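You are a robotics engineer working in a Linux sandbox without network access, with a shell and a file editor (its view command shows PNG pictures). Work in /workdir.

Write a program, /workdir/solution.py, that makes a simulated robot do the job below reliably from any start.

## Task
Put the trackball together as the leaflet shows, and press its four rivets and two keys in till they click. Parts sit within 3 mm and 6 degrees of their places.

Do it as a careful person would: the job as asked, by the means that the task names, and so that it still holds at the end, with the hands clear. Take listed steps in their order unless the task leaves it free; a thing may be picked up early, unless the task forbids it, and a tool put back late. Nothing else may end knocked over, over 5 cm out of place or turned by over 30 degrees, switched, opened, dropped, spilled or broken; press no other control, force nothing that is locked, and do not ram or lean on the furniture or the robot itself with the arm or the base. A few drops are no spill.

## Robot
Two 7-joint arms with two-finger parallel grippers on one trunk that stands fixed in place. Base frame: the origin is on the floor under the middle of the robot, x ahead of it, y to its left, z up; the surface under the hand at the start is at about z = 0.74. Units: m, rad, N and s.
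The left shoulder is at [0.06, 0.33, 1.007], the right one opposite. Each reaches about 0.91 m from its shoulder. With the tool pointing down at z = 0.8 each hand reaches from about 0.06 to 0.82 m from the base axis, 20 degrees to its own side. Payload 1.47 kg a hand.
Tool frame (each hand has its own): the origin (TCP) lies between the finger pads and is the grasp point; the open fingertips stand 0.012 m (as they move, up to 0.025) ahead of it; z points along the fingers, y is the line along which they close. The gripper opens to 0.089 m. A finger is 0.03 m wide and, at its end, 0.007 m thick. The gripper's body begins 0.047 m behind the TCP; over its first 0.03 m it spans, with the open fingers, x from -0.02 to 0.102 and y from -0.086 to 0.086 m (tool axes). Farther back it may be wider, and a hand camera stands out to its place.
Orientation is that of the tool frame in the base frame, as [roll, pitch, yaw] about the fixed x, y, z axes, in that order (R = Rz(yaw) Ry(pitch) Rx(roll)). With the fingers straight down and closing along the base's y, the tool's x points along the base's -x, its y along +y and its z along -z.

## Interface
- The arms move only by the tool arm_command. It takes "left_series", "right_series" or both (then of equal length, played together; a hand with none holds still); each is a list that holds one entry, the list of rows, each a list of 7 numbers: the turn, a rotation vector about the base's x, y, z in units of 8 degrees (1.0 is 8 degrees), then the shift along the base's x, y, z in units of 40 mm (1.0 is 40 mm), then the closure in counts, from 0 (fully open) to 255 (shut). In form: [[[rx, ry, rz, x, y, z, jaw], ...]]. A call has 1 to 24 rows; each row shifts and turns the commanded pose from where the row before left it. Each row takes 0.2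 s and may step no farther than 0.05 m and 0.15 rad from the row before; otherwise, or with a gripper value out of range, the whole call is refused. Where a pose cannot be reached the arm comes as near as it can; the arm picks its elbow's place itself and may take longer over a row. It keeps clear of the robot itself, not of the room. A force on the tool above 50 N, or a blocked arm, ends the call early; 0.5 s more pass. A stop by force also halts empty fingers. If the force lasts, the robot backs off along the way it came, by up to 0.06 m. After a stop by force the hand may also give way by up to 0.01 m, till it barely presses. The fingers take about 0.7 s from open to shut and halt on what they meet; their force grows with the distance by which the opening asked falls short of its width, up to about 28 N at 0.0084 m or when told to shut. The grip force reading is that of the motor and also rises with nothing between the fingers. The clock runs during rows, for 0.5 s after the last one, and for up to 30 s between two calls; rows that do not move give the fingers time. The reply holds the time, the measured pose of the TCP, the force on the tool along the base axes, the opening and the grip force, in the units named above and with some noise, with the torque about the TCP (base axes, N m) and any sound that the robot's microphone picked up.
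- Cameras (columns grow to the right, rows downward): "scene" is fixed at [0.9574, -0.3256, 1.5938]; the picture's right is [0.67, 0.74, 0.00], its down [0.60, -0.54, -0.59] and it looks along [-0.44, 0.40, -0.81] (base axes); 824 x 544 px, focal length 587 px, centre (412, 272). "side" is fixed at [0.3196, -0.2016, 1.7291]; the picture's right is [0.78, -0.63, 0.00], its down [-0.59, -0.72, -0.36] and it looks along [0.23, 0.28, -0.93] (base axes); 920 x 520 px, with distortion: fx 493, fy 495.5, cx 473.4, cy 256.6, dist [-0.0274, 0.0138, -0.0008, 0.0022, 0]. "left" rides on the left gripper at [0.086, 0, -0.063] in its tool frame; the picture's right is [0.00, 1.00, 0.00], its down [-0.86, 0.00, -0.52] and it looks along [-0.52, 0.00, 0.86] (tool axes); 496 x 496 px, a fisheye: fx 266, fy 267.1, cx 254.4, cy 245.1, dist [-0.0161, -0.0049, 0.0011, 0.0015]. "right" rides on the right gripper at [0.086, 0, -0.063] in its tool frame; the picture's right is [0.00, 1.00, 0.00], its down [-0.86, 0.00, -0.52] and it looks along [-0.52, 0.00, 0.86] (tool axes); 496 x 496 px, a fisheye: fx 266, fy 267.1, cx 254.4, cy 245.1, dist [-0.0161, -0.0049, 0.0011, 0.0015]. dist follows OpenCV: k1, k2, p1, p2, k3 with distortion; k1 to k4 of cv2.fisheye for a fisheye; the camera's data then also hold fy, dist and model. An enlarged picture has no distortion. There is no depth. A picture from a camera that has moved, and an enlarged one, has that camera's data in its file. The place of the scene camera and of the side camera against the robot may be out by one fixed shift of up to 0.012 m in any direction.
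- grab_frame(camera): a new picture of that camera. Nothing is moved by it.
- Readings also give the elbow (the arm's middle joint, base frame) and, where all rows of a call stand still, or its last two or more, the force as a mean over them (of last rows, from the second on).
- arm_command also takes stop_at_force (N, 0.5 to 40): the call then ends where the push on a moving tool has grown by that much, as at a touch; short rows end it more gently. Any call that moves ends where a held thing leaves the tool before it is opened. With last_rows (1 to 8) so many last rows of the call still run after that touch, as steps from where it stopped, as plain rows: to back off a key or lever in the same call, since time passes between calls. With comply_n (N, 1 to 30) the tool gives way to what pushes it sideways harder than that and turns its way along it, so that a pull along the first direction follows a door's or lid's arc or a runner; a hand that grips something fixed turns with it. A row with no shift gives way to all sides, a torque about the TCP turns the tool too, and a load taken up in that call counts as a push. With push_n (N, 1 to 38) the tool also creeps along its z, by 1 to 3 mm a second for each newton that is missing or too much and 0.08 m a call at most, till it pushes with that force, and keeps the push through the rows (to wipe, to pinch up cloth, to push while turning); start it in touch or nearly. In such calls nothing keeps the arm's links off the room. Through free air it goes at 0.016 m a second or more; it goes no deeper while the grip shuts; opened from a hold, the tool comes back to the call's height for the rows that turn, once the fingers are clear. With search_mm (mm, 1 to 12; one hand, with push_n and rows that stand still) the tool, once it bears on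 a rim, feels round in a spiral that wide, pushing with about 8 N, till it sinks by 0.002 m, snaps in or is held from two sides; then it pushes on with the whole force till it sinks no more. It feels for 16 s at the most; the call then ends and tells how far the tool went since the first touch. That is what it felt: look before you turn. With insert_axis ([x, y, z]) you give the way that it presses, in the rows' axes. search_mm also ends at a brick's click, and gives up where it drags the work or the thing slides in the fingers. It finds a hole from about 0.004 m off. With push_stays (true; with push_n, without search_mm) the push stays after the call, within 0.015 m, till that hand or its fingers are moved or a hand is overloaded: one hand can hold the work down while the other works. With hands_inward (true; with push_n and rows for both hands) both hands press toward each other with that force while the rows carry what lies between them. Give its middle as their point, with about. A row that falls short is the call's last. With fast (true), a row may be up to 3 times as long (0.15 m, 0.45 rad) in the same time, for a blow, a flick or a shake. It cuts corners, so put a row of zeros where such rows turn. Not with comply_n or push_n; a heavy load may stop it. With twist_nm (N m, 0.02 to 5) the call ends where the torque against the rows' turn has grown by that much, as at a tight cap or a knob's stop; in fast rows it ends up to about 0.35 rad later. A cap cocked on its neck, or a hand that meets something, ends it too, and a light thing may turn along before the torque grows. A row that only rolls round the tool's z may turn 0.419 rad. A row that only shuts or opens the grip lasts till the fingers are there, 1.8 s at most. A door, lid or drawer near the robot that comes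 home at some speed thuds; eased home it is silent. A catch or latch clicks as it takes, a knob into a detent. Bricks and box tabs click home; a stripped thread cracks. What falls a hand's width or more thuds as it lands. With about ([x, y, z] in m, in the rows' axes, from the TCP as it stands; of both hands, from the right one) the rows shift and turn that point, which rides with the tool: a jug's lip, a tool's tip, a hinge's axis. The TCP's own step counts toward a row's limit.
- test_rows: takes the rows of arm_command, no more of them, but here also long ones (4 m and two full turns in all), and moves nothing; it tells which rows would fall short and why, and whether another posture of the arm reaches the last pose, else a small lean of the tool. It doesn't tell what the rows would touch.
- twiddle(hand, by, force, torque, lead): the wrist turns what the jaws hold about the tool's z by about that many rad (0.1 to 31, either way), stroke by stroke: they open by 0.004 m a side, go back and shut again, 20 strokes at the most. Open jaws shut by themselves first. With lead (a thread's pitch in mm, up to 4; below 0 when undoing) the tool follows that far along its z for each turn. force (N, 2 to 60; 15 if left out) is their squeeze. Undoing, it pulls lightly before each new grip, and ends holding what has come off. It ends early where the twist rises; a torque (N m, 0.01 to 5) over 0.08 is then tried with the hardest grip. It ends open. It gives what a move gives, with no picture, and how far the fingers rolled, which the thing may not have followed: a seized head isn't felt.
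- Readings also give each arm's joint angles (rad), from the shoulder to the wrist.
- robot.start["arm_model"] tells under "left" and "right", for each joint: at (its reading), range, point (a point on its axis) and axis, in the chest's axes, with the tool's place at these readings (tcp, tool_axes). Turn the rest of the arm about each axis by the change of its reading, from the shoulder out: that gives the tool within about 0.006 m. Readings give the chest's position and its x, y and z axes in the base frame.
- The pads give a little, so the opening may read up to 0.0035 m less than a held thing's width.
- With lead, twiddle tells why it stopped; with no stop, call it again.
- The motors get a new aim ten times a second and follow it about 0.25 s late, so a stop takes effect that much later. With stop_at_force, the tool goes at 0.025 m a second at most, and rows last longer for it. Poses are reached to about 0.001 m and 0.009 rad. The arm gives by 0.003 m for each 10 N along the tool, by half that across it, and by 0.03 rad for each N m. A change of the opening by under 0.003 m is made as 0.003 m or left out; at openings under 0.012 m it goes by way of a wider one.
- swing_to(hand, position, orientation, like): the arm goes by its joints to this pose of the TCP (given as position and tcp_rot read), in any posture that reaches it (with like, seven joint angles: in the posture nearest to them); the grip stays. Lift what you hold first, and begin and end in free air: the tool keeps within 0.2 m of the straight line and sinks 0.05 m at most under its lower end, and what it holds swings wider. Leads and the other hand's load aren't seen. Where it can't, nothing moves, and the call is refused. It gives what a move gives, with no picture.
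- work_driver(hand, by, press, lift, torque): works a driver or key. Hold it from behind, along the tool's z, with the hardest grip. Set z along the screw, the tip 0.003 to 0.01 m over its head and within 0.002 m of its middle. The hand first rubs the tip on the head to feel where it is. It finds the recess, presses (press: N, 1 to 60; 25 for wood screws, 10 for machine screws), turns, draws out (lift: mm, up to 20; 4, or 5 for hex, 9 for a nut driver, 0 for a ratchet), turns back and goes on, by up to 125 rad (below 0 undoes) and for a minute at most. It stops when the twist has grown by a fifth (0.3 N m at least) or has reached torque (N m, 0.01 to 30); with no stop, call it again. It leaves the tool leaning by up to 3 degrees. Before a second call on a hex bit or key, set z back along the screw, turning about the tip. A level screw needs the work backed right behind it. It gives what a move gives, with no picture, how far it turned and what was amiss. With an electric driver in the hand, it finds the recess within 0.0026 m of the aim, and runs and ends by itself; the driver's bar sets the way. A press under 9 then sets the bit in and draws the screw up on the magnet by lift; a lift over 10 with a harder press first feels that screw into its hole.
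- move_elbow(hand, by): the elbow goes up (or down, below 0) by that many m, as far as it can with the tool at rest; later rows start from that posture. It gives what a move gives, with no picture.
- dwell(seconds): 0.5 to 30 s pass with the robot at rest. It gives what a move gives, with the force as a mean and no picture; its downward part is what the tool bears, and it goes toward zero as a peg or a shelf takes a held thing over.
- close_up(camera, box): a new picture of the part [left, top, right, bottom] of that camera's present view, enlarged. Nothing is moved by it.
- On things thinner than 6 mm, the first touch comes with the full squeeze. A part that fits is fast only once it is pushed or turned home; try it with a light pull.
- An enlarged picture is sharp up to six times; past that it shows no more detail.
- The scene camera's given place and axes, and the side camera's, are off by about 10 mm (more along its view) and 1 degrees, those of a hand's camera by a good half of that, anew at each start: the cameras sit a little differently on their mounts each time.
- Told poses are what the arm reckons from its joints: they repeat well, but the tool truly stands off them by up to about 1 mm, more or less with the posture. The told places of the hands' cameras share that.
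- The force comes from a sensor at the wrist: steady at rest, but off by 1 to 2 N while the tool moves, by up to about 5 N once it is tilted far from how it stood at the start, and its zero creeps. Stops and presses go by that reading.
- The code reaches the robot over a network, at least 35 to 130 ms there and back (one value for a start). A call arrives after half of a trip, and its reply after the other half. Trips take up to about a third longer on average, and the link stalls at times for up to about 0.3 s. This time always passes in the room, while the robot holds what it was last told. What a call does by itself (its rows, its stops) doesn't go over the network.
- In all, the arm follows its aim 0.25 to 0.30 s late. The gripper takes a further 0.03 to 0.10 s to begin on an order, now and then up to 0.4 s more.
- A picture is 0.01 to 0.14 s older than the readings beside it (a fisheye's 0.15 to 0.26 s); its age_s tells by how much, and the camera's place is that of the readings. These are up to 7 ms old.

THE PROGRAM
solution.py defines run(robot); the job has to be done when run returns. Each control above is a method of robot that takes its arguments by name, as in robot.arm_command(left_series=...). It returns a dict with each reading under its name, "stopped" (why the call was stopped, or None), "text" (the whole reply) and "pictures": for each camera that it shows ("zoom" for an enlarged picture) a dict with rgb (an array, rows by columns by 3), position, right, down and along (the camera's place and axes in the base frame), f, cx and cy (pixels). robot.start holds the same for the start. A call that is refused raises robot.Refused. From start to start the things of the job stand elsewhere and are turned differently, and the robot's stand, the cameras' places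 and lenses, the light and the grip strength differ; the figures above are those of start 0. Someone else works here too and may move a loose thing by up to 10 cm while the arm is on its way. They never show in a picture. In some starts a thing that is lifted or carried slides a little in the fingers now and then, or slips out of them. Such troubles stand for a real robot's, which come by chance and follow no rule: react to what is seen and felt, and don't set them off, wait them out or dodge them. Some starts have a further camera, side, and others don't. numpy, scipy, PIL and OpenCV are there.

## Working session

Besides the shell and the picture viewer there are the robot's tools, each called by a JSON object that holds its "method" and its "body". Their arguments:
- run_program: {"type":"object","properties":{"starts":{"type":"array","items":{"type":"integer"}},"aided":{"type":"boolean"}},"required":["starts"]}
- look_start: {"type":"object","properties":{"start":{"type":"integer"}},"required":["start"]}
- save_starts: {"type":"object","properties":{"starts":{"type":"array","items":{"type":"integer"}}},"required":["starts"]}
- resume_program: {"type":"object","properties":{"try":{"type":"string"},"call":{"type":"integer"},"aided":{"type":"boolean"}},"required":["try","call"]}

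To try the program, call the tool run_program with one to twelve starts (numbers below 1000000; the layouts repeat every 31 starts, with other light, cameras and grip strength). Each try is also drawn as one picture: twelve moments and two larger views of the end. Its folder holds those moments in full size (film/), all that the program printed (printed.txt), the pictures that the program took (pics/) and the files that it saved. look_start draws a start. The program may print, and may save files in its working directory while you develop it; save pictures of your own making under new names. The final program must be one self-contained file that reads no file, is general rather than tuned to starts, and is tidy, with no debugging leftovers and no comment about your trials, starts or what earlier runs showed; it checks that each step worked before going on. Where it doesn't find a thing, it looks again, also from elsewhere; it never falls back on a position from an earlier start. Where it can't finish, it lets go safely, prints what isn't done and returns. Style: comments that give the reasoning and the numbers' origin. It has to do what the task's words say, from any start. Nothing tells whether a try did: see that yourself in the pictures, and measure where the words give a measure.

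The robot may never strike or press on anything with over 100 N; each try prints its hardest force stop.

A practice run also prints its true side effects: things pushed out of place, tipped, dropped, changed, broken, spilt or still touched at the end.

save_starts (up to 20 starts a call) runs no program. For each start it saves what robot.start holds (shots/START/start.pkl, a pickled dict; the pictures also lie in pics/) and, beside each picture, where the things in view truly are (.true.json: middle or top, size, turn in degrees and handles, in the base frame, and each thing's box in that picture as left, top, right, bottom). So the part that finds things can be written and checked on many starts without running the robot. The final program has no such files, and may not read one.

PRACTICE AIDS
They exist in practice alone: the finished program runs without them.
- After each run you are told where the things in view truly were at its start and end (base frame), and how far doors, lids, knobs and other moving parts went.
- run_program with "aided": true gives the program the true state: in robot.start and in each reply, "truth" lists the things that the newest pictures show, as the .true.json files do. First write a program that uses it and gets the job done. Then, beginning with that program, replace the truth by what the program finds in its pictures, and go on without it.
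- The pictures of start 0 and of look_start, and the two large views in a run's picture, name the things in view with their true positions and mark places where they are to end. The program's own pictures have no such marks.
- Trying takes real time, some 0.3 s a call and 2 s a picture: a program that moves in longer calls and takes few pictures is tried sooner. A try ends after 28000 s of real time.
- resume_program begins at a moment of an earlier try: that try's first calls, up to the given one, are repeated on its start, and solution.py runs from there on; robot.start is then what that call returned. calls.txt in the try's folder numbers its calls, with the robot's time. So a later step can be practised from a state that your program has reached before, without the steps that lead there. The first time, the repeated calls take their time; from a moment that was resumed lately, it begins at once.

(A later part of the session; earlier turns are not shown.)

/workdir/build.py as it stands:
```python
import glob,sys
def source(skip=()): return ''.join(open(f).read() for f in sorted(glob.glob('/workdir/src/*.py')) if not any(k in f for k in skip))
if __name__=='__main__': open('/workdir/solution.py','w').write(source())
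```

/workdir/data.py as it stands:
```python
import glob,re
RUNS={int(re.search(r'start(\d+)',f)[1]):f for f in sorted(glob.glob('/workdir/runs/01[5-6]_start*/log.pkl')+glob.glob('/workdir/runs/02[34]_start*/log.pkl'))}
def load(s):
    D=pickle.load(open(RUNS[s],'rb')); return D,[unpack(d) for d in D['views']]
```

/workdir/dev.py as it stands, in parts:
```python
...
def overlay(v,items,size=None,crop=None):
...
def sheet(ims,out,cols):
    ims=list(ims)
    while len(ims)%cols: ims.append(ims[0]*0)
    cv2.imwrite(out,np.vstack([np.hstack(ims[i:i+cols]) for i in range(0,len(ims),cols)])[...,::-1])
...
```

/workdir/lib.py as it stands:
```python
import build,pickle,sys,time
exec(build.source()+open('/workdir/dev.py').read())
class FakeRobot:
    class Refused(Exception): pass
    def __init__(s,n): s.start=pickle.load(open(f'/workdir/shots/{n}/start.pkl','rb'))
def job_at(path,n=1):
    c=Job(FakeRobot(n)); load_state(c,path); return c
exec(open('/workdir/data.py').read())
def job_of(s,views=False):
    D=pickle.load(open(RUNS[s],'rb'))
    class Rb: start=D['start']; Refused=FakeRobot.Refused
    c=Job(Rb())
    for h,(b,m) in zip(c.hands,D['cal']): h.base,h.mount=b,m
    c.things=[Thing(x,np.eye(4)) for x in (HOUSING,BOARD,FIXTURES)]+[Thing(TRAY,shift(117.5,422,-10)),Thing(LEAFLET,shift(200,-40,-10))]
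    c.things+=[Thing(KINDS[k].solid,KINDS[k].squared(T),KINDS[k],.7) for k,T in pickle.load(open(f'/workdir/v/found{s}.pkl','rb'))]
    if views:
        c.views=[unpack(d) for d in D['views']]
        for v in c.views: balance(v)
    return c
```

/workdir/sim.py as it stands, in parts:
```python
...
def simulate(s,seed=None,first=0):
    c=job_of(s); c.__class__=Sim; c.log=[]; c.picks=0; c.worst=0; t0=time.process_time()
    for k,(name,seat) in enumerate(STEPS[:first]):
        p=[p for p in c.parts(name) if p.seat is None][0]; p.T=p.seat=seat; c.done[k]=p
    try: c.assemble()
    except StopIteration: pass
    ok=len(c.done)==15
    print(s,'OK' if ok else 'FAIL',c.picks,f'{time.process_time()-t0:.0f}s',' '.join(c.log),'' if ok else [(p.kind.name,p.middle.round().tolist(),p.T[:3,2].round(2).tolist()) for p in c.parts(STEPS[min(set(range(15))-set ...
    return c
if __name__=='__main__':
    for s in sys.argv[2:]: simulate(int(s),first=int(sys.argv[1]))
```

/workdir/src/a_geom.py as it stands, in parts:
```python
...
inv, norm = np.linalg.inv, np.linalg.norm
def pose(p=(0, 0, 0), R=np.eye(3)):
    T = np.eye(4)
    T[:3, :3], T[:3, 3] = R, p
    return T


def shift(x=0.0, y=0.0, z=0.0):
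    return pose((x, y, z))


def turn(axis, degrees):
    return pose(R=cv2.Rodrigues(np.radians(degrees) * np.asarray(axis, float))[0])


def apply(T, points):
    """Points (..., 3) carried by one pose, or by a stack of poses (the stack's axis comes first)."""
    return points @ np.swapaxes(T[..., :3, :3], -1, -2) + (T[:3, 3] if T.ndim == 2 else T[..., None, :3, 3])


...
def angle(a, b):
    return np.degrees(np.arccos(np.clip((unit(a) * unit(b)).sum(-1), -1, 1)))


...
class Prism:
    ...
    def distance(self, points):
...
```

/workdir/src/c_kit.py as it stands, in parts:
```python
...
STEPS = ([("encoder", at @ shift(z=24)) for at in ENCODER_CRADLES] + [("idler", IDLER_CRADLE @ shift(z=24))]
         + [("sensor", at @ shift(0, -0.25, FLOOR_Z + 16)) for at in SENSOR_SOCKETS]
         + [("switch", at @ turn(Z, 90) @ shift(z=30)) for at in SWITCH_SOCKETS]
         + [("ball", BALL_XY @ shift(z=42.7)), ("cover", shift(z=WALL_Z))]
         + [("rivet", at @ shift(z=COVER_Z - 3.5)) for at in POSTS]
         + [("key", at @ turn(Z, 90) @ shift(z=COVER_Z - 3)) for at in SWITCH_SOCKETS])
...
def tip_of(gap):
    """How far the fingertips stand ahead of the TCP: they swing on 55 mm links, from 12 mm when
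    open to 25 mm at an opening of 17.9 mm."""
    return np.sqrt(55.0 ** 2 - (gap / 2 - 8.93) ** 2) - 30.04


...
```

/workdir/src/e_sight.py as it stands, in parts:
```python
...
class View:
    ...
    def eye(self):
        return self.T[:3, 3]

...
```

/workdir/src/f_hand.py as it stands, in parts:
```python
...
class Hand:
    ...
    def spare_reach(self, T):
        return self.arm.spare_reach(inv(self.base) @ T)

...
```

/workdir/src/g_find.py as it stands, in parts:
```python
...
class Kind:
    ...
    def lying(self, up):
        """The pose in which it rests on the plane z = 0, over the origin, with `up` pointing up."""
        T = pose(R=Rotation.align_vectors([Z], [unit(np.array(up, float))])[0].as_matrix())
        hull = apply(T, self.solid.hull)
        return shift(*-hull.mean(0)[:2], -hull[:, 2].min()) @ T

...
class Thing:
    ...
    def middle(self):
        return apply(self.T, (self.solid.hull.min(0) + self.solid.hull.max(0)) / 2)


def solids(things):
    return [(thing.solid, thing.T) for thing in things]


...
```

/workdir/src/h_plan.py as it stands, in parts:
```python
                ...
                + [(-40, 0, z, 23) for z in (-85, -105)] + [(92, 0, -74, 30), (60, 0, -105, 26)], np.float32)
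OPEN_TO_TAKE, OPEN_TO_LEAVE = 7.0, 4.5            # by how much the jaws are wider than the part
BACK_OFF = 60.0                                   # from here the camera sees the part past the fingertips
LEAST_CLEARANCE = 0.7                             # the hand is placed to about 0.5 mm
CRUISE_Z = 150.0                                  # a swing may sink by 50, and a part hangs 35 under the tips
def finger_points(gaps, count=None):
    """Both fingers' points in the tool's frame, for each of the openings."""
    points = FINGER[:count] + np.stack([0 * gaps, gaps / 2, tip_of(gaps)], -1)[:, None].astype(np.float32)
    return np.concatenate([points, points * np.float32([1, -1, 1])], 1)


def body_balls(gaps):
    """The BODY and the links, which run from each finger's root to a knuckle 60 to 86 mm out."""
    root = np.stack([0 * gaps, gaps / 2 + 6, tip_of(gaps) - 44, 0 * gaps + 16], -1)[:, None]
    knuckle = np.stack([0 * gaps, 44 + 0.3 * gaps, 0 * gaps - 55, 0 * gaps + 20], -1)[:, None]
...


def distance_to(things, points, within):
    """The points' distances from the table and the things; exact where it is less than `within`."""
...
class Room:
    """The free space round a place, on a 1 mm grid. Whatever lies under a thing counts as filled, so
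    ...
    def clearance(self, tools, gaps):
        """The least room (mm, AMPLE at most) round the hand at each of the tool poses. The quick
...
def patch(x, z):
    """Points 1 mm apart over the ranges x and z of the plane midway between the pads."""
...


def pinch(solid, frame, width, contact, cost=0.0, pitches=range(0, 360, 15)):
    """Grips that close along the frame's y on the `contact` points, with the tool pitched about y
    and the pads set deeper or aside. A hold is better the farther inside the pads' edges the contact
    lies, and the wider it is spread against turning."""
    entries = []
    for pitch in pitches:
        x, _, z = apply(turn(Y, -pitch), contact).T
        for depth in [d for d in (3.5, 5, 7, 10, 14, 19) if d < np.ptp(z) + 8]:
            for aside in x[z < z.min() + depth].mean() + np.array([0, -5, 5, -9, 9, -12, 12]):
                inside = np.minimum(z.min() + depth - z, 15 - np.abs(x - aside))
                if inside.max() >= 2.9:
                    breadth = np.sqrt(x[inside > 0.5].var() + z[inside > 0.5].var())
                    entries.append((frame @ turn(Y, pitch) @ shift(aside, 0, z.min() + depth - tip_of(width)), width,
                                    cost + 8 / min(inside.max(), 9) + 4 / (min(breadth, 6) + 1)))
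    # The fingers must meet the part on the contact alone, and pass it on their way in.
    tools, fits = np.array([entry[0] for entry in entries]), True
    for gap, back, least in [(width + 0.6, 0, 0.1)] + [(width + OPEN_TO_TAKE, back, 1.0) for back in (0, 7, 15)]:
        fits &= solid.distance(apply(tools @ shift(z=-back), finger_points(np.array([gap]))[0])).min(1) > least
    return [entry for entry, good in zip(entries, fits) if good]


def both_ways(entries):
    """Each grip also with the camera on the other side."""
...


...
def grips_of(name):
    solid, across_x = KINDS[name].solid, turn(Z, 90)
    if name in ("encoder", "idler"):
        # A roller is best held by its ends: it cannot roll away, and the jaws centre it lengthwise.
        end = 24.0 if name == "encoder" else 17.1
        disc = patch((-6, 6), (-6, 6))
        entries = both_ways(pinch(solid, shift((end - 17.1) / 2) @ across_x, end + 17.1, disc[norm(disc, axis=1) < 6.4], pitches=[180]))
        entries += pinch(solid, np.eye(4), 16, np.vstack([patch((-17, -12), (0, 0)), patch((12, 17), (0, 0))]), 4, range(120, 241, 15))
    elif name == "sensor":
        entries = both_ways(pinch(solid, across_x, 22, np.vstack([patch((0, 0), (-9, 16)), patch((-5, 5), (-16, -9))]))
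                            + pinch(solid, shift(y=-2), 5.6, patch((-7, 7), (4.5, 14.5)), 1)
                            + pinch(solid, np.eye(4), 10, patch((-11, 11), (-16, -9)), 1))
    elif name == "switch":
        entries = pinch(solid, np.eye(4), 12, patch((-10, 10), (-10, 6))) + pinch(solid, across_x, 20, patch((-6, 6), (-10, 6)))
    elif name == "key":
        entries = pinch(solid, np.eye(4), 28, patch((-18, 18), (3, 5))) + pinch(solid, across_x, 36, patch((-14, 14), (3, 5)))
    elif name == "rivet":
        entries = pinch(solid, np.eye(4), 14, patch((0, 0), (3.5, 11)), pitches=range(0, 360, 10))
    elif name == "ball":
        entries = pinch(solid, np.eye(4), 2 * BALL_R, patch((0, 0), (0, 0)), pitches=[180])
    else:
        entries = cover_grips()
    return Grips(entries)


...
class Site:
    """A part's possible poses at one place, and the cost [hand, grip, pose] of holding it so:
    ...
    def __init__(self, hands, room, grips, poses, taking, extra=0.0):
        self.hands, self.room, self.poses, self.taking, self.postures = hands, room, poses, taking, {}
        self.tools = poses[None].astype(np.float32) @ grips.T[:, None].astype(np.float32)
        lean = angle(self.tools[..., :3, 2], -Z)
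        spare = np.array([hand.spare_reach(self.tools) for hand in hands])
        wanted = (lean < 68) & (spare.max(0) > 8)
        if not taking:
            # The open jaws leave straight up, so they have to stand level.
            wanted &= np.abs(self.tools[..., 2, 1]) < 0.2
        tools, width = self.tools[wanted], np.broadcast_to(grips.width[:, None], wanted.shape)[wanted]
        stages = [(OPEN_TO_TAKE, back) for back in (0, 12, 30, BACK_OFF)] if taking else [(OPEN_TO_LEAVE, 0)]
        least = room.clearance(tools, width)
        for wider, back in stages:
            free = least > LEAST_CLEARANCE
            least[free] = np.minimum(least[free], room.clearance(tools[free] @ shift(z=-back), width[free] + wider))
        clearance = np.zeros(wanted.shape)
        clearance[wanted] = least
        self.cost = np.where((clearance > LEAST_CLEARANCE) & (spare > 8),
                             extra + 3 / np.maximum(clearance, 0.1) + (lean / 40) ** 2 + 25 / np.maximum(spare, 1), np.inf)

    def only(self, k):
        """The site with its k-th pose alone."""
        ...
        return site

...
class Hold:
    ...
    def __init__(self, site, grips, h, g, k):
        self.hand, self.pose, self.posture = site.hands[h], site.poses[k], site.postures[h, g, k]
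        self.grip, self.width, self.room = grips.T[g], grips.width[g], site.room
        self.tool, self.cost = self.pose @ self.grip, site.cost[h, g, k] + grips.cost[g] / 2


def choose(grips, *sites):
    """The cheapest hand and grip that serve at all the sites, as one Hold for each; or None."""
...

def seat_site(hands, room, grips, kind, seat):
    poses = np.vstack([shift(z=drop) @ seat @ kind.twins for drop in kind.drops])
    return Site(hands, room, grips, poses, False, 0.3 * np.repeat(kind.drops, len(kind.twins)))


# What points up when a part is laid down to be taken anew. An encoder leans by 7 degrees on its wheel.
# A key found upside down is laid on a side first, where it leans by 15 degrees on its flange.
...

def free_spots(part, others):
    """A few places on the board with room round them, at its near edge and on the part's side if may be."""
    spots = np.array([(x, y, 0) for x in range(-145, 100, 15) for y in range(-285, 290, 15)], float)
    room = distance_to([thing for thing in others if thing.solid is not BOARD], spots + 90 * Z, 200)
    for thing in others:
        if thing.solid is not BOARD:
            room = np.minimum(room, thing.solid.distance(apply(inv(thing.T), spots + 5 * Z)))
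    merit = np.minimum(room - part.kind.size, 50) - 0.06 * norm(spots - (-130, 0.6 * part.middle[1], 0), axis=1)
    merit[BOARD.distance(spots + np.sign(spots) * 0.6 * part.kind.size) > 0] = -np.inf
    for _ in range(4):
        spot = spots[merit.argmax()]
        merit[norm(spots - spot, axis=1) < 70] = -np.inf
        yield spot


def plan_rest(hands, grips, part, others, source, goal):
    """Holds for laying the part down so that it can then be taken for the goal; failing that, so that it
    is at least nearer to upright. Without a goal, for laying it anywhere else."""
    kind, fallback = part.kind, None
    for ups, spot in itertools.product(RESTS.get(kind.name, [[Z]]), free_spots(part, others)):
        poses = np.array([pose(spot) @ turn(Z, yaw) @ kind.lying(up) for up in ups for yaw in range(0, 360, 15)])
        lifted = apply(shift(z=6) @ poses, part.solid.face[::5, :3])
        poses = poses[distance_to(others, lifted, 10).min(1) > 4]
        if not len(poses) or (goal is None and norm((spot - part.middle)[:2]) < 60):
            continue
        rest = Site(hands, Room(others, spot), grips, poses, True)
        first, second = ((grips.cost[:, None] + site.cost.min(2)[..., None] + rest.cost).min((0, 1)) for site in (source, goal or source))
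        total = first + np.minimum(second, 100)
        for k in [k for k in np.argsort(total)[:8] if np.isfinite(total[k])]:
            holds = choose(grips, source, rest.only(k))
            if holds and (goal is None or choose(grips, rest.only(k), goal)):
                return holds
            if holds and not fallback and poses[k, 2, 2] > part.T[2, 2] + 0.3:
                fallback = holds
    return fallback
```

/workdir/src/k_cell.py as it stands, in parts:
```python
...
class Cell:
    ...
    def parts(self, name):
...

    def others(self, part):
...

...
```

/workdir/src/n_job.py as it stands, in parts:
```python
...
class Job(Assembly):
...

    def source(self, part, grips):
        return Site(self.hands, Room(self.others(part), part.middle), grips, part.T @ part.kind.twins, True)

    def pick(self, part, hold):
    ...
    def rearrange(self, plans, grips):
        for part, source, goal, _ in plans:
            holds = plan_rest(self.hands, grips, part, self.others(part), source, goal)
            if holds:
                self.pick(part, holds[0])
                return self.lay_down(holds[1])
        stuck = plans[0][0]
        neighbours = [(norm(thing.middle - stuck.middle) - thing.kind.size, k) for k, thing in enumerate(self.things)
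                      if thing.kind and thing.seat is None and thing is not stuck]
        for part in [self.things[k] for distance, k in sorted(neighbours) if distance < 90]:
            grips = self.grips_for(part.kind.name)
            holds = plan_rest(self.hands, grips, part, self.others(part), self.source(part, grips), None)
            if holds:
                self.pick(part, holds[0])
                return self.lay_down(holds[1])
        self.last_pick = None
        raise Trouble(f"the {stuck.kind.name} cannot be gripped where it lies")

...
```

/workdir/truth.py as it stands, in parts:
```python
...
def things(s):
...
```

```bash
cd /workdir && cat > t15.py <<'E'
from lib import *
c=job_of(8); p=[p for p in c.parts('sensor') if p.middle[2]<0][0]; print(p.T); c.things=[t for t in c.things if t.kind is not p.kind or t is p]
g=grips_of('sensor'); tools=p.T@g.T; lean=angle(tools[:,:3,2],-Z); sp=c.hands[0].spare_reach(tools); room=Room(c.others(p),p.middle)
cl=room.clearance(tools,g.width); cl2=room.clearance(tools,g.width+7); cl3=room.clearance(tools,g.width+3.5)
seen=set()
for i in np.argsort(-cl2):
    k=(g.width[i],round(lean[i]))
    if lean[i]<75 and sp[i]>-15 and cl[i]>0 and k not in seen: seen.add(k); print(g.width[i],lean[i].round(),tools[i,:3,2],sp[i].round(),cl[i].round(1),cl2[i].round(1),cl3[i].round(1))
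src=c.source(p,g); print(np.isfinite(src.cost).sum((1,2)),bool(choose(g,src)))
goal=seat_site(c.hands,Room(c.others(p),STEPS[4][1][:3,3]),g,p.kind,STEPS[4][1])
for spot in free_spots(p,c.others(p)):
    poses=np.array([pose(spot)@turn(Z,yaw)@p.kind.lying(Z) for yaw in range(0,360,15)]); rest=Site(c.hands,Room(c.others(p),spot),g,poses,True)
    first,second=((g.cost[:,None]+site.cost.min(2)[...,None]+rest.cost).min((0,1)) for site in (src,goal)); print(spot,np.isfinite(first).sum(),np.isfinite(second).sum())
E
python3 t15.py | head -40
```

```text
[[ -0.3    0.01   0.95 150.25]
 [  0.95  -0.01   0.3  223.09]
 [  0.02   1.    -0.01  -4.99]
 [  0.     0.     0.     1.  ]]
22.0 1.0 [-0.01  0.01 -1.  ] 48.0 4.6 4.8 4.7
22.0 15.0 [ 0.24  0.09 -0.97] 111.0 4.4 3.3 3.8
22.0 30.0 [ 0.47  0.16 -0.87] 161.0 2.8 2.1 2.4
22.0 45.0 [ 0.67  0.22 -0.71] 196.0 0.9 0.7 0.9
[21  1] True
[-145.   75.    0.] 0 24
[-100.  225.    0.] 0 24
[-145.    0.    0.] 0 24
[-40. 270.   0.] 0 24
```

```bash
cd /workdir && python3 - <<'E'
s=open('src/h_plan.py').read()
s=s.replace('''OPEN_TO_TAKE, OPEN_TO_LEAVE = 7.0, 4.5            # by how much the jaws are wider than the part
''','''PLAY = 4.5                                        # by how much the open jaws are wider than the part
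''').replace('OPEN_TO_TAKE','PLAY').replace('''        stages = [(PLAY, back) for back in (0, 12, 30, BACK_OFF)] if taking else [(OPEN_TO_LEAVE, 0)]
        least = room.clearance(tools, width)
        for wider, back in stages:
            free = least > LEAST_CLEARANCE
            least[free] = np.minimum(least[free], room.clearance(tools[free] @ shift(z=-back), width[free] + wider))
''','''        least = room.clearance(tools, width)
        for back in (0, 12, 30, BACK_OFF) if taking else (0,):
            free = least > LEAST_CLEARANCE
            least[free] = np.minimum(least[free], room.clearance(tools[free] @ shift(z=-back), width[free] + PLAY))
''')
s=s.replace('''        entries = pinch(solid, np.eye(4), 14, patch((0, 0), (3.5, 11)), pitches=range(0, 360, 10))
''','''        # It is put in by its head; by its stem or its ends it can be got out of a tight place.
        entries = (pinch(solid, np.eye(4), 14, patch((0, 0), (3.5, 11)), pitches=range(0, 360, 10))
                   + pinch(solid, np.eye(4), 5.9, patch((0, 0), (-8, 3)), 3, range(-90, 91, 15))
                   + both_ways(pinch(solid, shift(z=-0.25) @ turn(X, 90), 22.5, patch((0, 0), (0, 0)), 3, [0])))
''')
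a=s.index('# What points up when a part is laid down'); b=s.index('def free_spots')
s=s[:a]+'''# What points up when a part is laid down to be taken for its seat: its top, unless told here. An encoder
# leans by 7 degrees on its wheel. A rivet rests on its head's rim and its tip, which lifts the head by 17.
READY = {"rivet": (1, 0, 0.31), "encoder": (0.12, 0, 1)}
# Other stable ways to lie, for a part that cannot be turned so far in one go. A key leans on its flange.
BETWEEN = {"rivet": [X], "key": [(1, 0, 0.27), (0, 1, 0.27)], "switch": [X, Y], "sensor": [Y]}


'''+s[b:]
a=s.index('def plan_rest')
s=s[:a]+'''def plan_rest(hands, grips, part, others, source, goal):
    """Holds for laying the part down so that it can then be taken for the goal, or failing that, so that it
    can then be laid down that way. Without a goal, for laying it anywhere else."""
    kind = part.kind
    for spot in free_spots(part, others):
        if goal is None and norm((spot - part.middle)[:2]) < 60:
            continue
        room, target = Room(others, spot), goal
        for ups in ([READY.get(kind.name, Z)], [part.T[2, :3]] + BETWEEN.get(kind.name, [])):
            poses = np.array([pose(spot) @ turn(Z, yaw) @ kind.lying(up) for up in ups for yaw in range(0, 360, 15)])
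            poses = poses[distance_to(others, apply(shift(z=6) @ poses, part.solid.face[::5, :3]), 10).min(1) > 4]
            if not len(poses):
                break
            rest = Site(hands, room, grips, poses, True)
            first, second = ((grips.cost[:, None] + site.cost.min(2)[..., None] + rest.cost).min((0, 1))
                             for site in (source, target or source))
            for k in [k for k in np.argsort(first + second)[:8] if np.isfinite(first + second)[k]]:
                holds = choose(grips, source, rest.only(k))
                if holds and (target is None or choose(grips, rest.only(k), target)):
                    return holds
            if target:
                rest.cost, target = rest.cost + second, rest
    return None
'''
open('src/h_plan.py','w').write(s)
s=open('src/m_work.py').read().replace('OPEN_TO_TAKE','PLAY').replace('OPEN_TO_LEAVE','PLAY'); open('src/m_work.py','w').write(s)
s=open('sim.py').read().replace("' '.join(c.log)","' '.join(c.log if '-v' in sys.argv else [l for l in c.log if 'REST' in l or l[:3]=='riv'])").replace("for s in sys.argv[2:]:","for s in [a for a in sys.argv[2:] if a!='-v']:"); open('sim.py','w').write(s)
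E
(python3 sim.py 0 $(seq 0 15) > /tmp/a.txt & python3 sim.py 0 $(seq 16 30) > /tmp/b.txt; wait); cat /tmp/a.txt /tmp/b.txt | sed 's/riv://g'
```

```text
0 OK 18 23s r14/52>20 r14/20>REST r14/63>10 r14/9>REST r14/63>10 r14/18>REST l14/63>10 
step 13: the rivet cannot be gripped where it lies
1 FAIL 15 32s r14/60>10 r14/1>REST l14/63>10 r14/50>REST r14/53>20 key:r36/1>REST [('rivet', [-18.0, -115.0, 7.0], [-0.98, 0.22, -0.01])]
2 OK 16 14s r14/62>10 r14/62>10 r14/59>30 r14/20>REST r14/13>60 
step 13: the rivet cannot be gripped where it lies
3 FAIL 14 32s l14/60>30 l14/19>REST l14/63>10 r14/22>REST r14/53>20 [('rivet', [49.0, -99.0, 7.0], [0.96, -0.28, -0.04])]
4 OK 21 31s swi:l12/30>REST r14/19>REST r14/53>20 r14/1>REST l14/53>20 r14/0>REST r14/13>60 r6/30>REST r14/0>REST r14/13>60 
step 13: the rivet cannot be gripped where it lies
5 FAIL 13 24s r14/59>30 l14/60>30 r14/19>REST r14/13>60 [('rivet', [-80.0, -111.0, 7.0], [0.97, 0.25, 0.03])]
6 OK 18 19s cov:r40/20>REST r14/4>0 r14/41>30 r14/8>REST r14/13>60 r14/1>REST l14/13>60 
7 OK 16 16s r14/12>60 r14/12>60 r14/60>30 r14/20>REST r14/13>60 
step 5: the sensor cannot be gripped where it lies
8 FAIL 4 32s  [('sensor', [150.0, 223.0, -3.0], [0.95, 0.3, -0.01])]
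9 OK 20 24s enc:l16/17>REST sen:l22/30>REST cov:r46/20>REST r14/52>20 l14/59>30 r14/12>REST r14/13>60 r14/19>REST l14/53>20 
10 OK 18 19s swi:l20/30>REST r14/63>10 r14/51>20 r14/1>REST r14/53>20 r14/19>REST r14/13>60 
11 OK 20 27s r14/21>REST r14/53>20 r14/19>REST l14/53>20 r14/1>REST r14/63>10 r14/0>REST r14/0>REST r14/13>60 
step 2: the encoder cannot be gripped where it lies
12 FAIL 2 12s idl:l34/15>REST [('encoder', [88.0, 337.0, 1.0], [0.12, 0.02, 0.99])]
step 13: the rivet cannot be gripped where it lies
13 FAIL 12 22s r14/61>10 r14/12>60 r14/59>30 [('rivet', [63.0, -95.0, 7.0], [1.0, -0.03, -0.03])]
14 OK 21 30s enc:l16/8>REST swi:r20/59>REST r14/61>10 r14/51>REST l14/13>60 r6/0>REST l14/0>REST r14/63>10 r14/30>REST l14/63>10 
15 OK 21 40s sen:l10/1>REST sen:l6/59>REST r14/62>10 r14/0>REST r14/53>20 r14/0>REST r14/63>10 r6/2>REST l14/20>REST l14/63>10 
16 OK 17 28s r14/62>10 r14/58>30 r14/20>REST r14/63>10 r14/11>REST l14/63>10 
17 OK 20 30s sen:r22/28>REST r14/61>10 l14/40>REST r14/13>60 r14/20>REST r14/63>10 r6/30>REST r14/0>REST r14/13>60 
step 5: the sensor cannot be gripped where it lies
18 FAIL 5 36s sen:r22/46>REST [('sensor', [86.0, 336.0, 1.0], [-0.45, 0.89, 0.01])]
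step 13: the rivet cannot be gripped where it lies
19 FAIL 13 25s r14/52>20 r14/59>30 r14/1>REST r14/63>10 [('rivet', [59.0, -103.0, 7.0], [0.94, 0.35, -0.01])]
20 OK 18 23s idl:l16/9>REST r14/2>0 r14/61>10 r14/20>REST r14/63>10 r14/1>REST l14/63>10 
21 OK 18 32s r14/58>30 r14/21>REST r14/53>20 r14/31>REST l14/13>60 l14/19>REST l14/63>10 
22 OK 18 21s r14/59>30 r14/1>REST l14/63>10 r14/0>REST r14/63>10 r14/21>REST l14/63>10 
step 12: the rivet cannot be gripped where it lies
23 FAIL 14 45s sen:l10/15>REST sen:r6/60>REST swi:r20/59>REST r14/62>10 r14/59>30 [('rivet', [-80.0, -297.0, 8.0], [0.99, -0.13, 0.02]), ('rivet', [47.0, -99.0, 7.0], [0.9, 0.44, -0.02])]
24 OK 16 16s r14/60>30 r14/60>30 r14/60>30 r14/19>REST l14/63>10 
25 OK 18 31s r14/1>0 r14/12>60 r6/29>REST r14/0>REST r14/63>10 r14/11>REST l14/63>10 
step 5: the sensor cannot be gripped where it lies
26 FAIL 5 61s swi:l20/1>REST [('sensor', [76.0, 338.0, -3.0], [-0.0, 1.0, 0.05])]
step 13: the rivet cannot be gripped where it lies
27 FAIL 17 43s sen:l22/59>REST cov:r40/20>REST r14/11>60 l14/59>30 r14/1>REST r14/13>60 key:r36/1>REST key:l36/0>REST [('rivet', [-99.0, -137.0, 7.0], [-0.04, -1.0, 0.01])]
step 13: the rivet cannot be gripped where it lies
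28 FAIL 13 28s l14/58>30 r14/59>30 r14/1>REST l14/13>60 [('rivet', [-31.0, -101.0, 7.0], [0.96, -0.29, 0.01])]
step 2: the encoder cannot be gripped where it lies
29 FAIL 1 5s  [('encoder', [129.0, 178.0, 5.0], [0.33, 0.19, 0.93])]
step 6: the switch cannot be gripped where it lies
30 FAIL 6 47s idl:l16/15>REST [('switch', [145.0, 49.0, -4.0], [0.49, 0.87, -0.0]), ('switch', [69.0, 330.0, -4.0], [0.01, 1.0, -0.01])]
```

```bash
cd /workdir && cat > t15.py <<'E'
from lib import *
g=grips_of('rivet'); print({w:int((g.width==w).sum()) for w in set(g.width)})
def why(s,name,xy):
    c=job_of(s); p=min(c.parts(name),key=lambda p:norm(p.middle[:2]-xy)); g=grips_of(name); print('==',s,name,p.middle,'up',p.T[2,:3],'x',p.T[:3,0],'housing x',-c.hands[0].base[0,3])
    tools=((p.T@p.kind.twins)[None]@g.T[:,None]).reshape(-1,4,4); W=np.repeat(g.width,len(p.kind.twins)); lean=angle(tools[:,:3,2],-Z); ok=lean<75; tools,W,lean=tools[ok],W[ok],lean[ok]
    sp=np.max([h.spare_reach(tools) for h in c.hands],0); room=Room(c.others(p),p.middle)
    fing=np.array([map_coordinates(room.field,(apply(T,finger_points(np.array([w+PLAY]))[0])-room.low).T,order=1,mode='nearest').min() for T,w in zip(tools,W)])
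    balls=body_balls(W+PLAY); body=(distance_to(room.things,apply(tools,balls[...,:3]),60)-balls[...,3]); which=body.argmin(1); body=body.min(1)
    seen=set(); sc=np.minimum(np.minimum(fing,body/3),sp/8)
    for i in np.argsort(-sc):
        k=(W[i],round(lean[i]/3),round(np.degrees(np.arctan2(*tools[i,1::-1,2]))/30))
        if k not in seen and len(seen)<4: seen.add(k); print('  w',W[i],'lean',lean[i].round(),tools[i,:3,2],'cam',tools[i,:3,0],'spare',sp[i].round(),'finger',fing[i].round(1),'body',body[i].round(1),which[i])
    print('  src',bool(choose(g,c.source(p,g))),[(t.kind.name,t.middle.round().tolist()) for t in c.things if t.kind and t is not p and norm(t.middle-p.middle)<70])
for a in [(8,'sensor',(150,223)),(12,'encoder',(88,337)),(18,'sensor',(86,336)),(26,'sensor',(76,338)),(29,'encoder',(129,178)),(30,'switch',(145,49)),(30,'switch',(69,330)),(5,'rivet',(-80,-111)),(23,'rivet',(-80,-297)),(27,'rivet',(-99,-137))]: why(*a)
E
python3 t15.py
```

```text
{np.float64(5.9): 128, np.float64(14.0): 1012, np.float64(22.5): 42}
== 8 sensor [150.27 223.06  -2.99] up [ 0.02  1.   -0.01] x [-0.3   0.95  0.02] housing x 569.3804570514106
  w 22.0 lean 15.0 [ 0.24  0.09 -0.97] cam [-0.92 -0.29 -0.25] spare 111.0 finger 3.7 body 12.9 14
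  w 22.0 lean 1.0 [-0.01  0.01 -1.  ] cam [-0.95 -0.3   0.01] spare 51.0 finger 4.4 body 7.4 14
  w 22.0 lean 30.0 [ 0.47  0.16 -0.87] cam [0.83 0.25 0.49] spare 161.0 finger 2.3 body 20.5 18
  w 22.0 lean 45.0 [ 0.67  0.22 -0.71] cam [0.68 0.2  0.7 ] spare 196.0 finger 0.9 body 9.2 10
  src True [('sensor', [151.0, 265.0, 7.0])]
== 12 encoder [ 87.56 337.29   0.88] up [ 0.13 -0.01  0.99] x [-0.97 -0.22  0.13] housing x 620.8441934650597
  w 41.1 lean 7.0 [-0.12 -0.02 -0.99] cam [ 0.22 -0.98 -0.01] spare 39.0 finger 0.4 body 2.9 18
  w 41.1 lean 17.0 [-0.18  0.23 -0.96] cam [ 0.18 -0.95 -0.26] spare 22.0 finger -0.6 body 9.0 18
  w 41.1 lean 46.0 [-0.24  0.67 -0.7 ] cam [-0.07  0.71  0.71] spare -21.0 finger -2.0 body 9.1 18
  w 41.1 lean 16.0 [-0.06 -0.27 -0.96] cam [ 0.24 -0.94  0.25] spare 54.0 finger -3.0 body -6.2 18
  src False []
== 18 sensor [ 85.52 335.94   1.15] up [-1.   -0.    0.01] x [-0.    0.01 -1.  ] housing x 719.9051531404407
  w 10.0 lean 29.0 [ 0.22 -0.44 -0.87] cam [ 0.39 -0.78  0.49] spare 1.0 finger 1.3 body 4.0 18
  w 10.0 lean 14.0 [ 0.11 -0.22 -0.97] cam [ 0.43 -0.87  0.25] spare -13.0 finger 4.9 body 8.3 18
  w 10.0 lean 44.0 [ 0.32 -0.62 -0.71] cam [ 0.32 -0.64  0.7 ] spare 8.0 finger -2.7 body -0.7 18
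  w 10.0 lean 1.0 [-0.    0.01 -1.  ] cam [ 0.45 -0.89 -0.01] spare -30.0 finger -1.5 body 1.6 18
  src False []
== 26 sensor [ 75.74 337.89  -2.71] up [0.   1.   0.05] x [-1. -0.  0.] housing x 571.0172660217291
  w 22.0 lean 18.0 [-0.    0.31 -0.95] cam [ 0.   -0.95 -0.31] spare 122.0 finger 0.5 body 13.4 18
  w 22.0 lean 33.0 [-0.    0.55 -0.84] cam [-0.    0.84  0.55] spare 103.0 finger 0.3 body 18.2 18
  w 22.0 lean 3.0 [-0.    0.05 -1.  ] cam [-0.    1.    0.05] spare 134.0 finger 0.3 body 2.9 14
  w 22.0 lean 12.0 [-0.   -0.21 -0.98] cam [-0.    0.98 -0.21] spare 138.0 finger -1.1 body 5.8 14
  src False []
== 29 encoder [128.84 178.42   5.02] up [0.38 0.01 0.93] x [-0.81 -0.44  0.38] housing x 722.3438673931428
  w 41.1 lean 63.0 [ 0.25 -0.85 -0.46] cam [ 0.52 -0.28  0.81] spare -16.0 finger 2.8 body -3.7 11
  w 41.1 lean 49.0 [ 0.11 -0.75 -0.65] cam [ 0.57 -0.49  0.66] spare -34.0 finger -2.3 body 3.6 10
  w 16.0 lean 30.0 [ 0.17 -0.46 -0.87] cam [ 0.8   0.58 -0.16] spare -28.0 finger -4.4 body 16.3 21
  w 16.0 lean 16.0 [ 0.24 -0.13 -0.96] cam [0.8  0.59 0.12] spare -36.0 finger -4.1 body 17.4 18
  src False []
== 30 switch [145.1   48.59  -3.92] up [-0.01  1.   -0.  ] x [-0.87  0.49 -0.01] housing x 619.3267180607183
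  w 20 lean 30.0 [ 0.25  0.43 -0.87] cam [0.42 0.76 0.5 ] spare 26.0 finger -0.2 body 6.5 21
  w 20 lean 45.0 [ 0.35  0.61 -0.71] cam [0.34 0.62 0.71] spare 64.0 finger -1.4 body 3.0 11
  w 20 lean 15.0 [ 0.13  0.22 -0.97] cam [-0.47 -0.84 -0.26] spare -16.0 finger -1.7 body 2.5 12
  w 20 lean 60.0 [ 0.43  0.75 -0.5 ] cam [0.24 0.44 0.87] spare 79.0 finger -2.8 body -11.0 10
  src False []
== 30 switch [ 69.16 330.25  -3.65] up [ 0.02  1.   -0.01] x [-1.    0.01  0.02] housing x 619.3267180607183
  w 20 lean 16.0 [-0.02 -0.27 -0.96] cam [ 0.    0.96 -0.27] spare 87.0 finger 3.0 body 4.6 14
  w 20 lean 29.0 [-0.01  0.49 -0.87] cam [0.01 0.87 0.49] spare 77.0 finger 1.1 body 13.2 17
  w 20 lean 14.0 [-0.02  0.25 -0.97] cam [0.01 0.97 0.25] spare 87.0 finger 0.8 body 11.6 18
  w 20 lean 44.0 [-0.01  0.7  -0.71] cam [0.02 0.71 0.7 ] spare 60.0 finger -0.1 body -0.7 17
  src True []
== 5 rivet [ -79.84 -110.9     6.95] up [ 1.   -0.    0.03] x [-0.03 -0.01  1.  ] housing x 720.4680746262927
  w 22.5 lean 30.0 [-0.1   0.49 -0.87] cam [-0.23  0.83  0.5 ] spare 106.0 finger 1.4 body 13.9 15
  w 22.5 lean 45.0 [-0.15  0.69 -0.71] cam [-0.2   0.68  0.71] spare 98.0 finger 1.5 body 3.9 15
  w 22.5 lean 2.0 [ 0.03  0.01 -1.  ] cam [-0.25  0.97  0.  ] spare 97.0 finger 0.0 body 8.6 15
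  w 22.5 lean 15.0 [-0.03  0.26 -0.97] cam [ 0.25 -0.93 -0.26] spare 106.0 finger 0.0 body 16.5 12
  src True [('rivet', [-131.0, -149.0, 7.0]), ('rivet', [-117.0, -91.0, 7.0])]
== 23 rivet [ -79.51 -297.24    7.65] up [1.   0.   0.02] x [-0.02  0.    1.  ] housing x 621.1008836516618
  w 22.5 lean 1.0 [ 0.02 -0.   -1.  ] cam [-0.13 -0.99  0.  ] spare 247.0 finger 4.0 body 28.2 18
  w 22.5 lean 15.0 [-0.02 -0.26 -0.97] cam [ 0.13  0.96 -0.26] spare 239.0 finger 3.3 body 20.0 15
  w 22.5 lean 60.0 [ 0.12  0.86 -0.5 ] cam [0.05 0.5  0.87] spare 196.0 finger 3.0 body 22.2 18
  w 22.5 lean 30.0 [-0.05 -0.5  -0.87] cam [-0.12 -0.86  0.5 ] spare 222.0 finger 2.9 body 11.5 19
  src True [('rivet', [-128.0, -250.0, 8.0]), ('rivet', [-71.0, -359.0, -4.0])]
== 27 rivet [ -99.3  -137.43    7.07] up [ 1.   -0.    0.01] x [0.   0.01 1.  ] housing x 723.1761336239297
  w 22.5 lean 45.0 [ 0.71 -0.03 -0.71] cam [ 0.71 -0.02  0.71] spare 249.0 finger 0.7 body 9.3 14
  w 22.5 lean 60.0 [ 0.87 -0.04 -0.5 ] cam [ 0.5  -0.01  0.87] spare 262.0 finger -0.2 body 1.5 14
  w 22.5 lean 30.0 [ 0.5  -0.03 -0.87] cam [-0.87  0.03 -0.5 ] spare 216.0 finger -0.6 body 16.5 18
  w 22.5 lean 15.0 [-0.26  0.   -0.97] cam [ 0.97 -0.04 -0.26] spare 58.0 finger -0.7 body 13.1 12
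  src False [('rivet', [-122.0, -87.0, 7.0]), ('key', [-135.0, -170.0, 10.0])]
```

```bash
cd /workdir && python3 - <<'E'
s=open('src/h_plan.py').read()
s=s.replace("patch((0, 0), (0, 0)), 3, [0])))","patch((0, 0), (0, 0)), 3, [270])))")
s=s.replace("disc = patch((-6, 6), (-6, 6))","disc = patch((-7, 7), (-7, 7))").replace("disc[norm(disc, axis=1) < 6.4]","disc[norm(disc, axis=1) < 7.5]")
s=s.replace('''        entries += pinch(solid, np.eye(4), 16, np.vstack([patch((-17, -12), (0, 0)), patch((12, 17), (0, 0))]), 4, range(120, 241, 15))
''','''        entries += pinch(solid, np.eye(4), 16, np.vstack([patch((-17, -12), (0, 0)), patch((12, 17), (0, 0))]), 4, range(120, 241, 15))
        if name == "encoder":
            entries += pinch(solid, np.eye(4), 26, patch((22, 24), (0, 0)), 6, range(105, 256, 15))
''')
s=s.replace('''        entries = pinch(solid, np.eye(4), 12, patch((-10, 10), (-10, 6))) + pinch(solid, across_x, 20, patch((-6, 6), (-10, 6)))
''','''        entries = (pinch(solid, np.eye(4), 12, patch((-10, 10), (-10, 6))) + pinch(solid, across_x, 20, patch((-6, 6), (-10, 6)))
                   + both_ways(pinch(solid, shift(z=-2) @ turn(X, 90), 16, patch((4, 10), (-6, 6)), 3)))
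''')
s=s.replace("LEAST_CLEARANCE = 0.7                             # the hand is placed to about 0.5 mm","LEAST_CLEARANCE = 0.25                            # a last resort: the hand is placed to about 0.5 mm")
s=s.replace("self.tool, self.cost = self.pose @ self.grip, site.cost","self.tool, self.cost = site.tools[g, k].astype(float), site.cost")
s=s.replace('''def seat_site(''','''def lying_site(hands, room, grips, part, slant=0):
    """With a slant of 1 or -1 the jaws come down askew by up to 12 degrees, which gains 50 mm of reach,
    and the part turns into line as they shut."""
    askew = copy.copy(grips)
    askew.T = np.array([T @ shift(z=tip_of(width) - 3) @ turn(X, slant * min(12, 230 / width)) @ shift(z=3 - tip_of(width))
                        for T, width in zip(grips.T, grips.width)])
    touching = part.solid.distance(apply(askew.T, finger_points(grips.width + PLAY))).min(1) < 0.6 * abs(slant)
    return Site(hands, room, askew, part.T @ part.kind.twins, True, np.where(touching, np.inf, 0)[:, None])


def seat_site(''')
open('src/h_plan.py','w').write(s)
s=open('src/n_job.py').read()
s=s.replace('''    def source(self, part, grips):
        return Site(self.hands, Room(self.others(part), part.middle), grips, part.T @ part.kind.twins, True)
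''','''    def source(self, part, grips, slant=0):
        return lying_site(self.hands, Room(self.others(part), part.middle), grips, part, slant)
''')
s=s.replace('''        for part, source, goal, _ in plans:
            holds = plan_rest(self.hands, grips, part, self.others(part), source, goal)
''','''        for slant, (part, source, goal, _) in itertools.product((0, 1, -1), plans):
            source = self.source(part, grips, slant) if slant else source
            holds = choose(grips, source) and plan_rest(self.hands, grips, part, self.others(part), source, goal)
''')
open('src/n_job.py','w').write(s)
E
cat > t16.py <<'E'
from lib import *
c=job_of(8); p=[p for p in c.parts('sensor') if p.middle[2]<0][0]; c.things=[t for t in c.things if t.kind is not p.kind or t is p]
g=grips_of('sensor'); src=c.source(p,g); others=c.others(p)
goal=seat_site(c.hands,Room(c.others(p),STEPS[4][1][:3,3]),g,p.kind,STEPS[4][1])
for spot in list(free_spots(p,others))[:2]:
    room=Room(others,spot); target=goal
    for ups in ([Z],[p.T[2,:3],Y]):
        poses=np.array([pose(spot)@turn(Z,yaw)@p.kind.lying(up) for up in ups for yaw in range(0,360,15)]); rest=Site(c.hands,room,g,poses,True)
        first,second=((g.cost[:,None]+site.cost.min(2)[...,None]+rest.cost).min((0,1)) for site in (src,target)); print(spot,np.isfinite(first).sum(),np.isfinite(second).sum(),np.isfinite(first+second).sum())
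        for k in np.argsort(first+second)[:3]: print('   ',(first+second)[k],bool(choose(g,src,rest.only(k))),bool(choose(g,rest.only(k),target)))
        rest.cost,target=rest.cost+second,rest
E
python3 t16.py
```

```text
[-145.   75.    0.] 0 24 0
    inf False True
    inf False True
    inf False True
[-145.   75.    0.] 48 31 31
    20.00272488126842 True True
    20.00303698536908 True True
    20.00341979475394 True True
[-100.  225.    0.] 0 24 0
    inf False True
    inf False True
    inf False True
[-100.  225.    0.] 48 43 43
    19.980568789849457 True True
    19.980624946826605 True True
    19.9817399425955 True True
```

```bash
cd /workdir && (python3 sim.py 0 1 3 5 8 12 13 18 > /tmp/a.txt & python3 sim.py 0 19 23 26 27 28 29 30 > /tmp/b.txt; wait); cat /tmp/a.txt /tmp/b.txt | sed 's/riv://g'
```

```text
1 OK 18 38s r14/60>10 r14/1>REST l14/63>10 r14/20>REST r14/63>10 r22/0>REST l14/60>30 
3 OK 18 38s l14/60>30 l14/59>30 r14/22>REST r14/53>20 r22/2>REST l14/60>30 key:r36/30>REST 
5 OK 21 43s r14/59>30 l14/60>30 r22/30>REST r14/20>REST r14/13>60 r14/1>REST l14/13>60 key:r36/17>REST key:r36/3>REST key:r36/30>REST 
8 OK 19 46s sen:l22/1>REST sen:l22/60>REST r14/2>0 r14/59>30 r14/18>REST l14/63>10 l6/1>REST l14/60>30 
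12 OK 19 40s r14/59>30 r14/0>REST l14/63>10 r14/18>REST r14/63>10 key:r36/1>REST r6/2>REST l14/60>30 
13 OK 16 30s r14/61>10 r14/12>60 r14/59>30 r22/2>REST l14/60>30 
18 OK 21 54s sen:r22/46>REST sen:l10/19>REST sen:l6/59>REST r14/51>20 l14/59>30 r6/30>REST r14/10>REST l14/13>60 r14/9>REST l14/13>60 
19 OK 17 33s r14/52>20 r14/59>30 r14/1>REST r14/63>10 r22/1>REST l14/60>30 
23 OK 20 45s sen:l10/15>REST r14/62>10 r14/59>30 r22/1>REST r14/20>REST r14/63>10 r22/1>REST l14/60>30 key:r36/16>REST 
26 OK 19 49s sen:l22/18>REST sen:l22/42>REST r14/58>30 l14/59>30 l14/1>REST l14/63>10 r22/0>REST l14/60>30 
27 OK 20 35s sen:l22/59>REST cov:r40/20>REST r14/11>60 l14/59>30 r14/1>REST r14/13>60 r22/45>REST r14/20>REST l14/13>60 
28 OK 17 35s l14/58>30 r14/59>30 r14/1>REST l14/13>60 r22/1>REST l14/60>30 
29 OK 18 30s idl:l16/40>REST r14/62>10 r14/51>20 r14/9>REST r14/13>60 r14/1>REST r14/13>60 
step 6: the switch cannot be gripped where it lies
30 FAIL 5 225s  [('switch', [145.0, 49.0, -4.0], [0.49, 0.87, -0.0]), ('switch', [69.0, 330.0, -4.0], [0.01, 1.0, -0.01])]
```

```bash
cd /workdir && cat > t16.py <<'E'
from lib import *
c=job_of(30)
for k,(name,seat) in enumerate(STEPS[:5]):
    p=[p for p in c.parts(name) if p.seat is None][0]; p.T=p.seat=seat; c.done[k]=p
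g=grips_of('switch'); print({w:int((g.width==w).sum()) for w in set(g.width)})
for p in c.parts('switch'):
  others=c.others(p)
  for slant in (0,1,-1):
    src=c.source(p,g,slant); print(p.middle,slant,np.isfinite(src.cost).sum((1,2)),bool(choose(g,src)))
  src=c.source(p,g)
  goal=seat_site(c.hands,Room(c.others(p),STEPS[5][1][:3,3]),g,p.kind,STEPS[5][1]); print('goal',bool(choose(g,goal)))
  for spot in list(free_spots(p,others))[:1]:
    room=Room(others,spot); target=goal
    for ups in ([Z],[p.T[2,:3],X,Y]):
        poses=np.array([pose(spot)@turn(Z,yaw)@p.kind.lying(up) for up in ups for yaw in range(0,360,15)]); rest=Site(c.hands,room,g,poses,True)
        first,second=((g.cost[:,None]+site.cost.min(2)[...,None]+rest.cost).min((0,1)) for site in (src,target)); print(spot,np.isfinite(first).sum(),np.isfinite(second).sum(),np.isfinite(first+second).sum())
        for k in np.argsort(first+second)[:2]: print('   ',(first+second)[k],bool(choose(g,src,rest.only(k))),bool(choose(g,rest.only(k),target)))
        rest.cost,target=rest.cost+second,rest
E
python3 t16.py; python3 sim.py 13 5 3 -v
```

```text
{np.int64(16): 444, np.int64(12): 992, np.int64(20): 992}
[145.1   48.59  -3.92] 0 [7 0] True
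[145.1   48.59  -3.92] 1 [4 0] True
[145.1   48.59  -3.92] -1 [7 0] True
goal True
[-145.   30.    0.] 0 24 0
    inf False True
    inf False True
[-145.   30.    0.] 48 18 0
    inf True False
    inf True False
[ 69.16 330.25  -3.65] 0 [17  0] True
[ 69.16 330.25  -3.65] 1 [3 0] True
[ 69.16 330.25  -3.65] -1 [3 0] True
goal True
[-130.  195.    0.] 0 24 0
    inf False True
    inf False True
[-130.  195.    0.] 48 22 0
    inf True False
    inf True False
5 OK 5 20s key:r36/17>REST key:l28/0>0 key:r36/3>REST key:r36/30>REST key:l28/0>0 
3 OK 3 12s key:r28/14>15 key:r36/30>REST key:l36/45>30 
```

```bash
cd /workdir && sed -i 's/ + np.array(\[0, -5, 5, -9, 9, -12, 12\]):/ + np.arange(-12, 13, 2):/' src/h_plan.py && (python3 sim.py 0 30 $(seq 0 14) > /tmp/a.txt & python3 sim.py 0 $(seq 15 29) > /tmp/b.txt; wait); cat /tmp/a.txt /tmp/b.txt | sed 's/riv://g; s/REST/R/g'
```

```text
Still running in the background as job /tmp/bash_jobs.1000/5f9a51a2c03e (pid 4494).
```

```bash
cd /workdir && cat > t17.py <<'E'
from lib import *
ims=[]
for s in (8,30):
    c=job_of(s,True)
    for v in [c.views[k] for k in (0,1,3,4)]:
        im=overlay(v,solids(c.things[3:5]),400); ims.append(cv2.copyMakeBorder(im[:400],0,max(400-len(im),0),0,0,0))
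sheet(ims,'v/m0.png',4)
E
python3 t17.py
```

```text
(no output)
```

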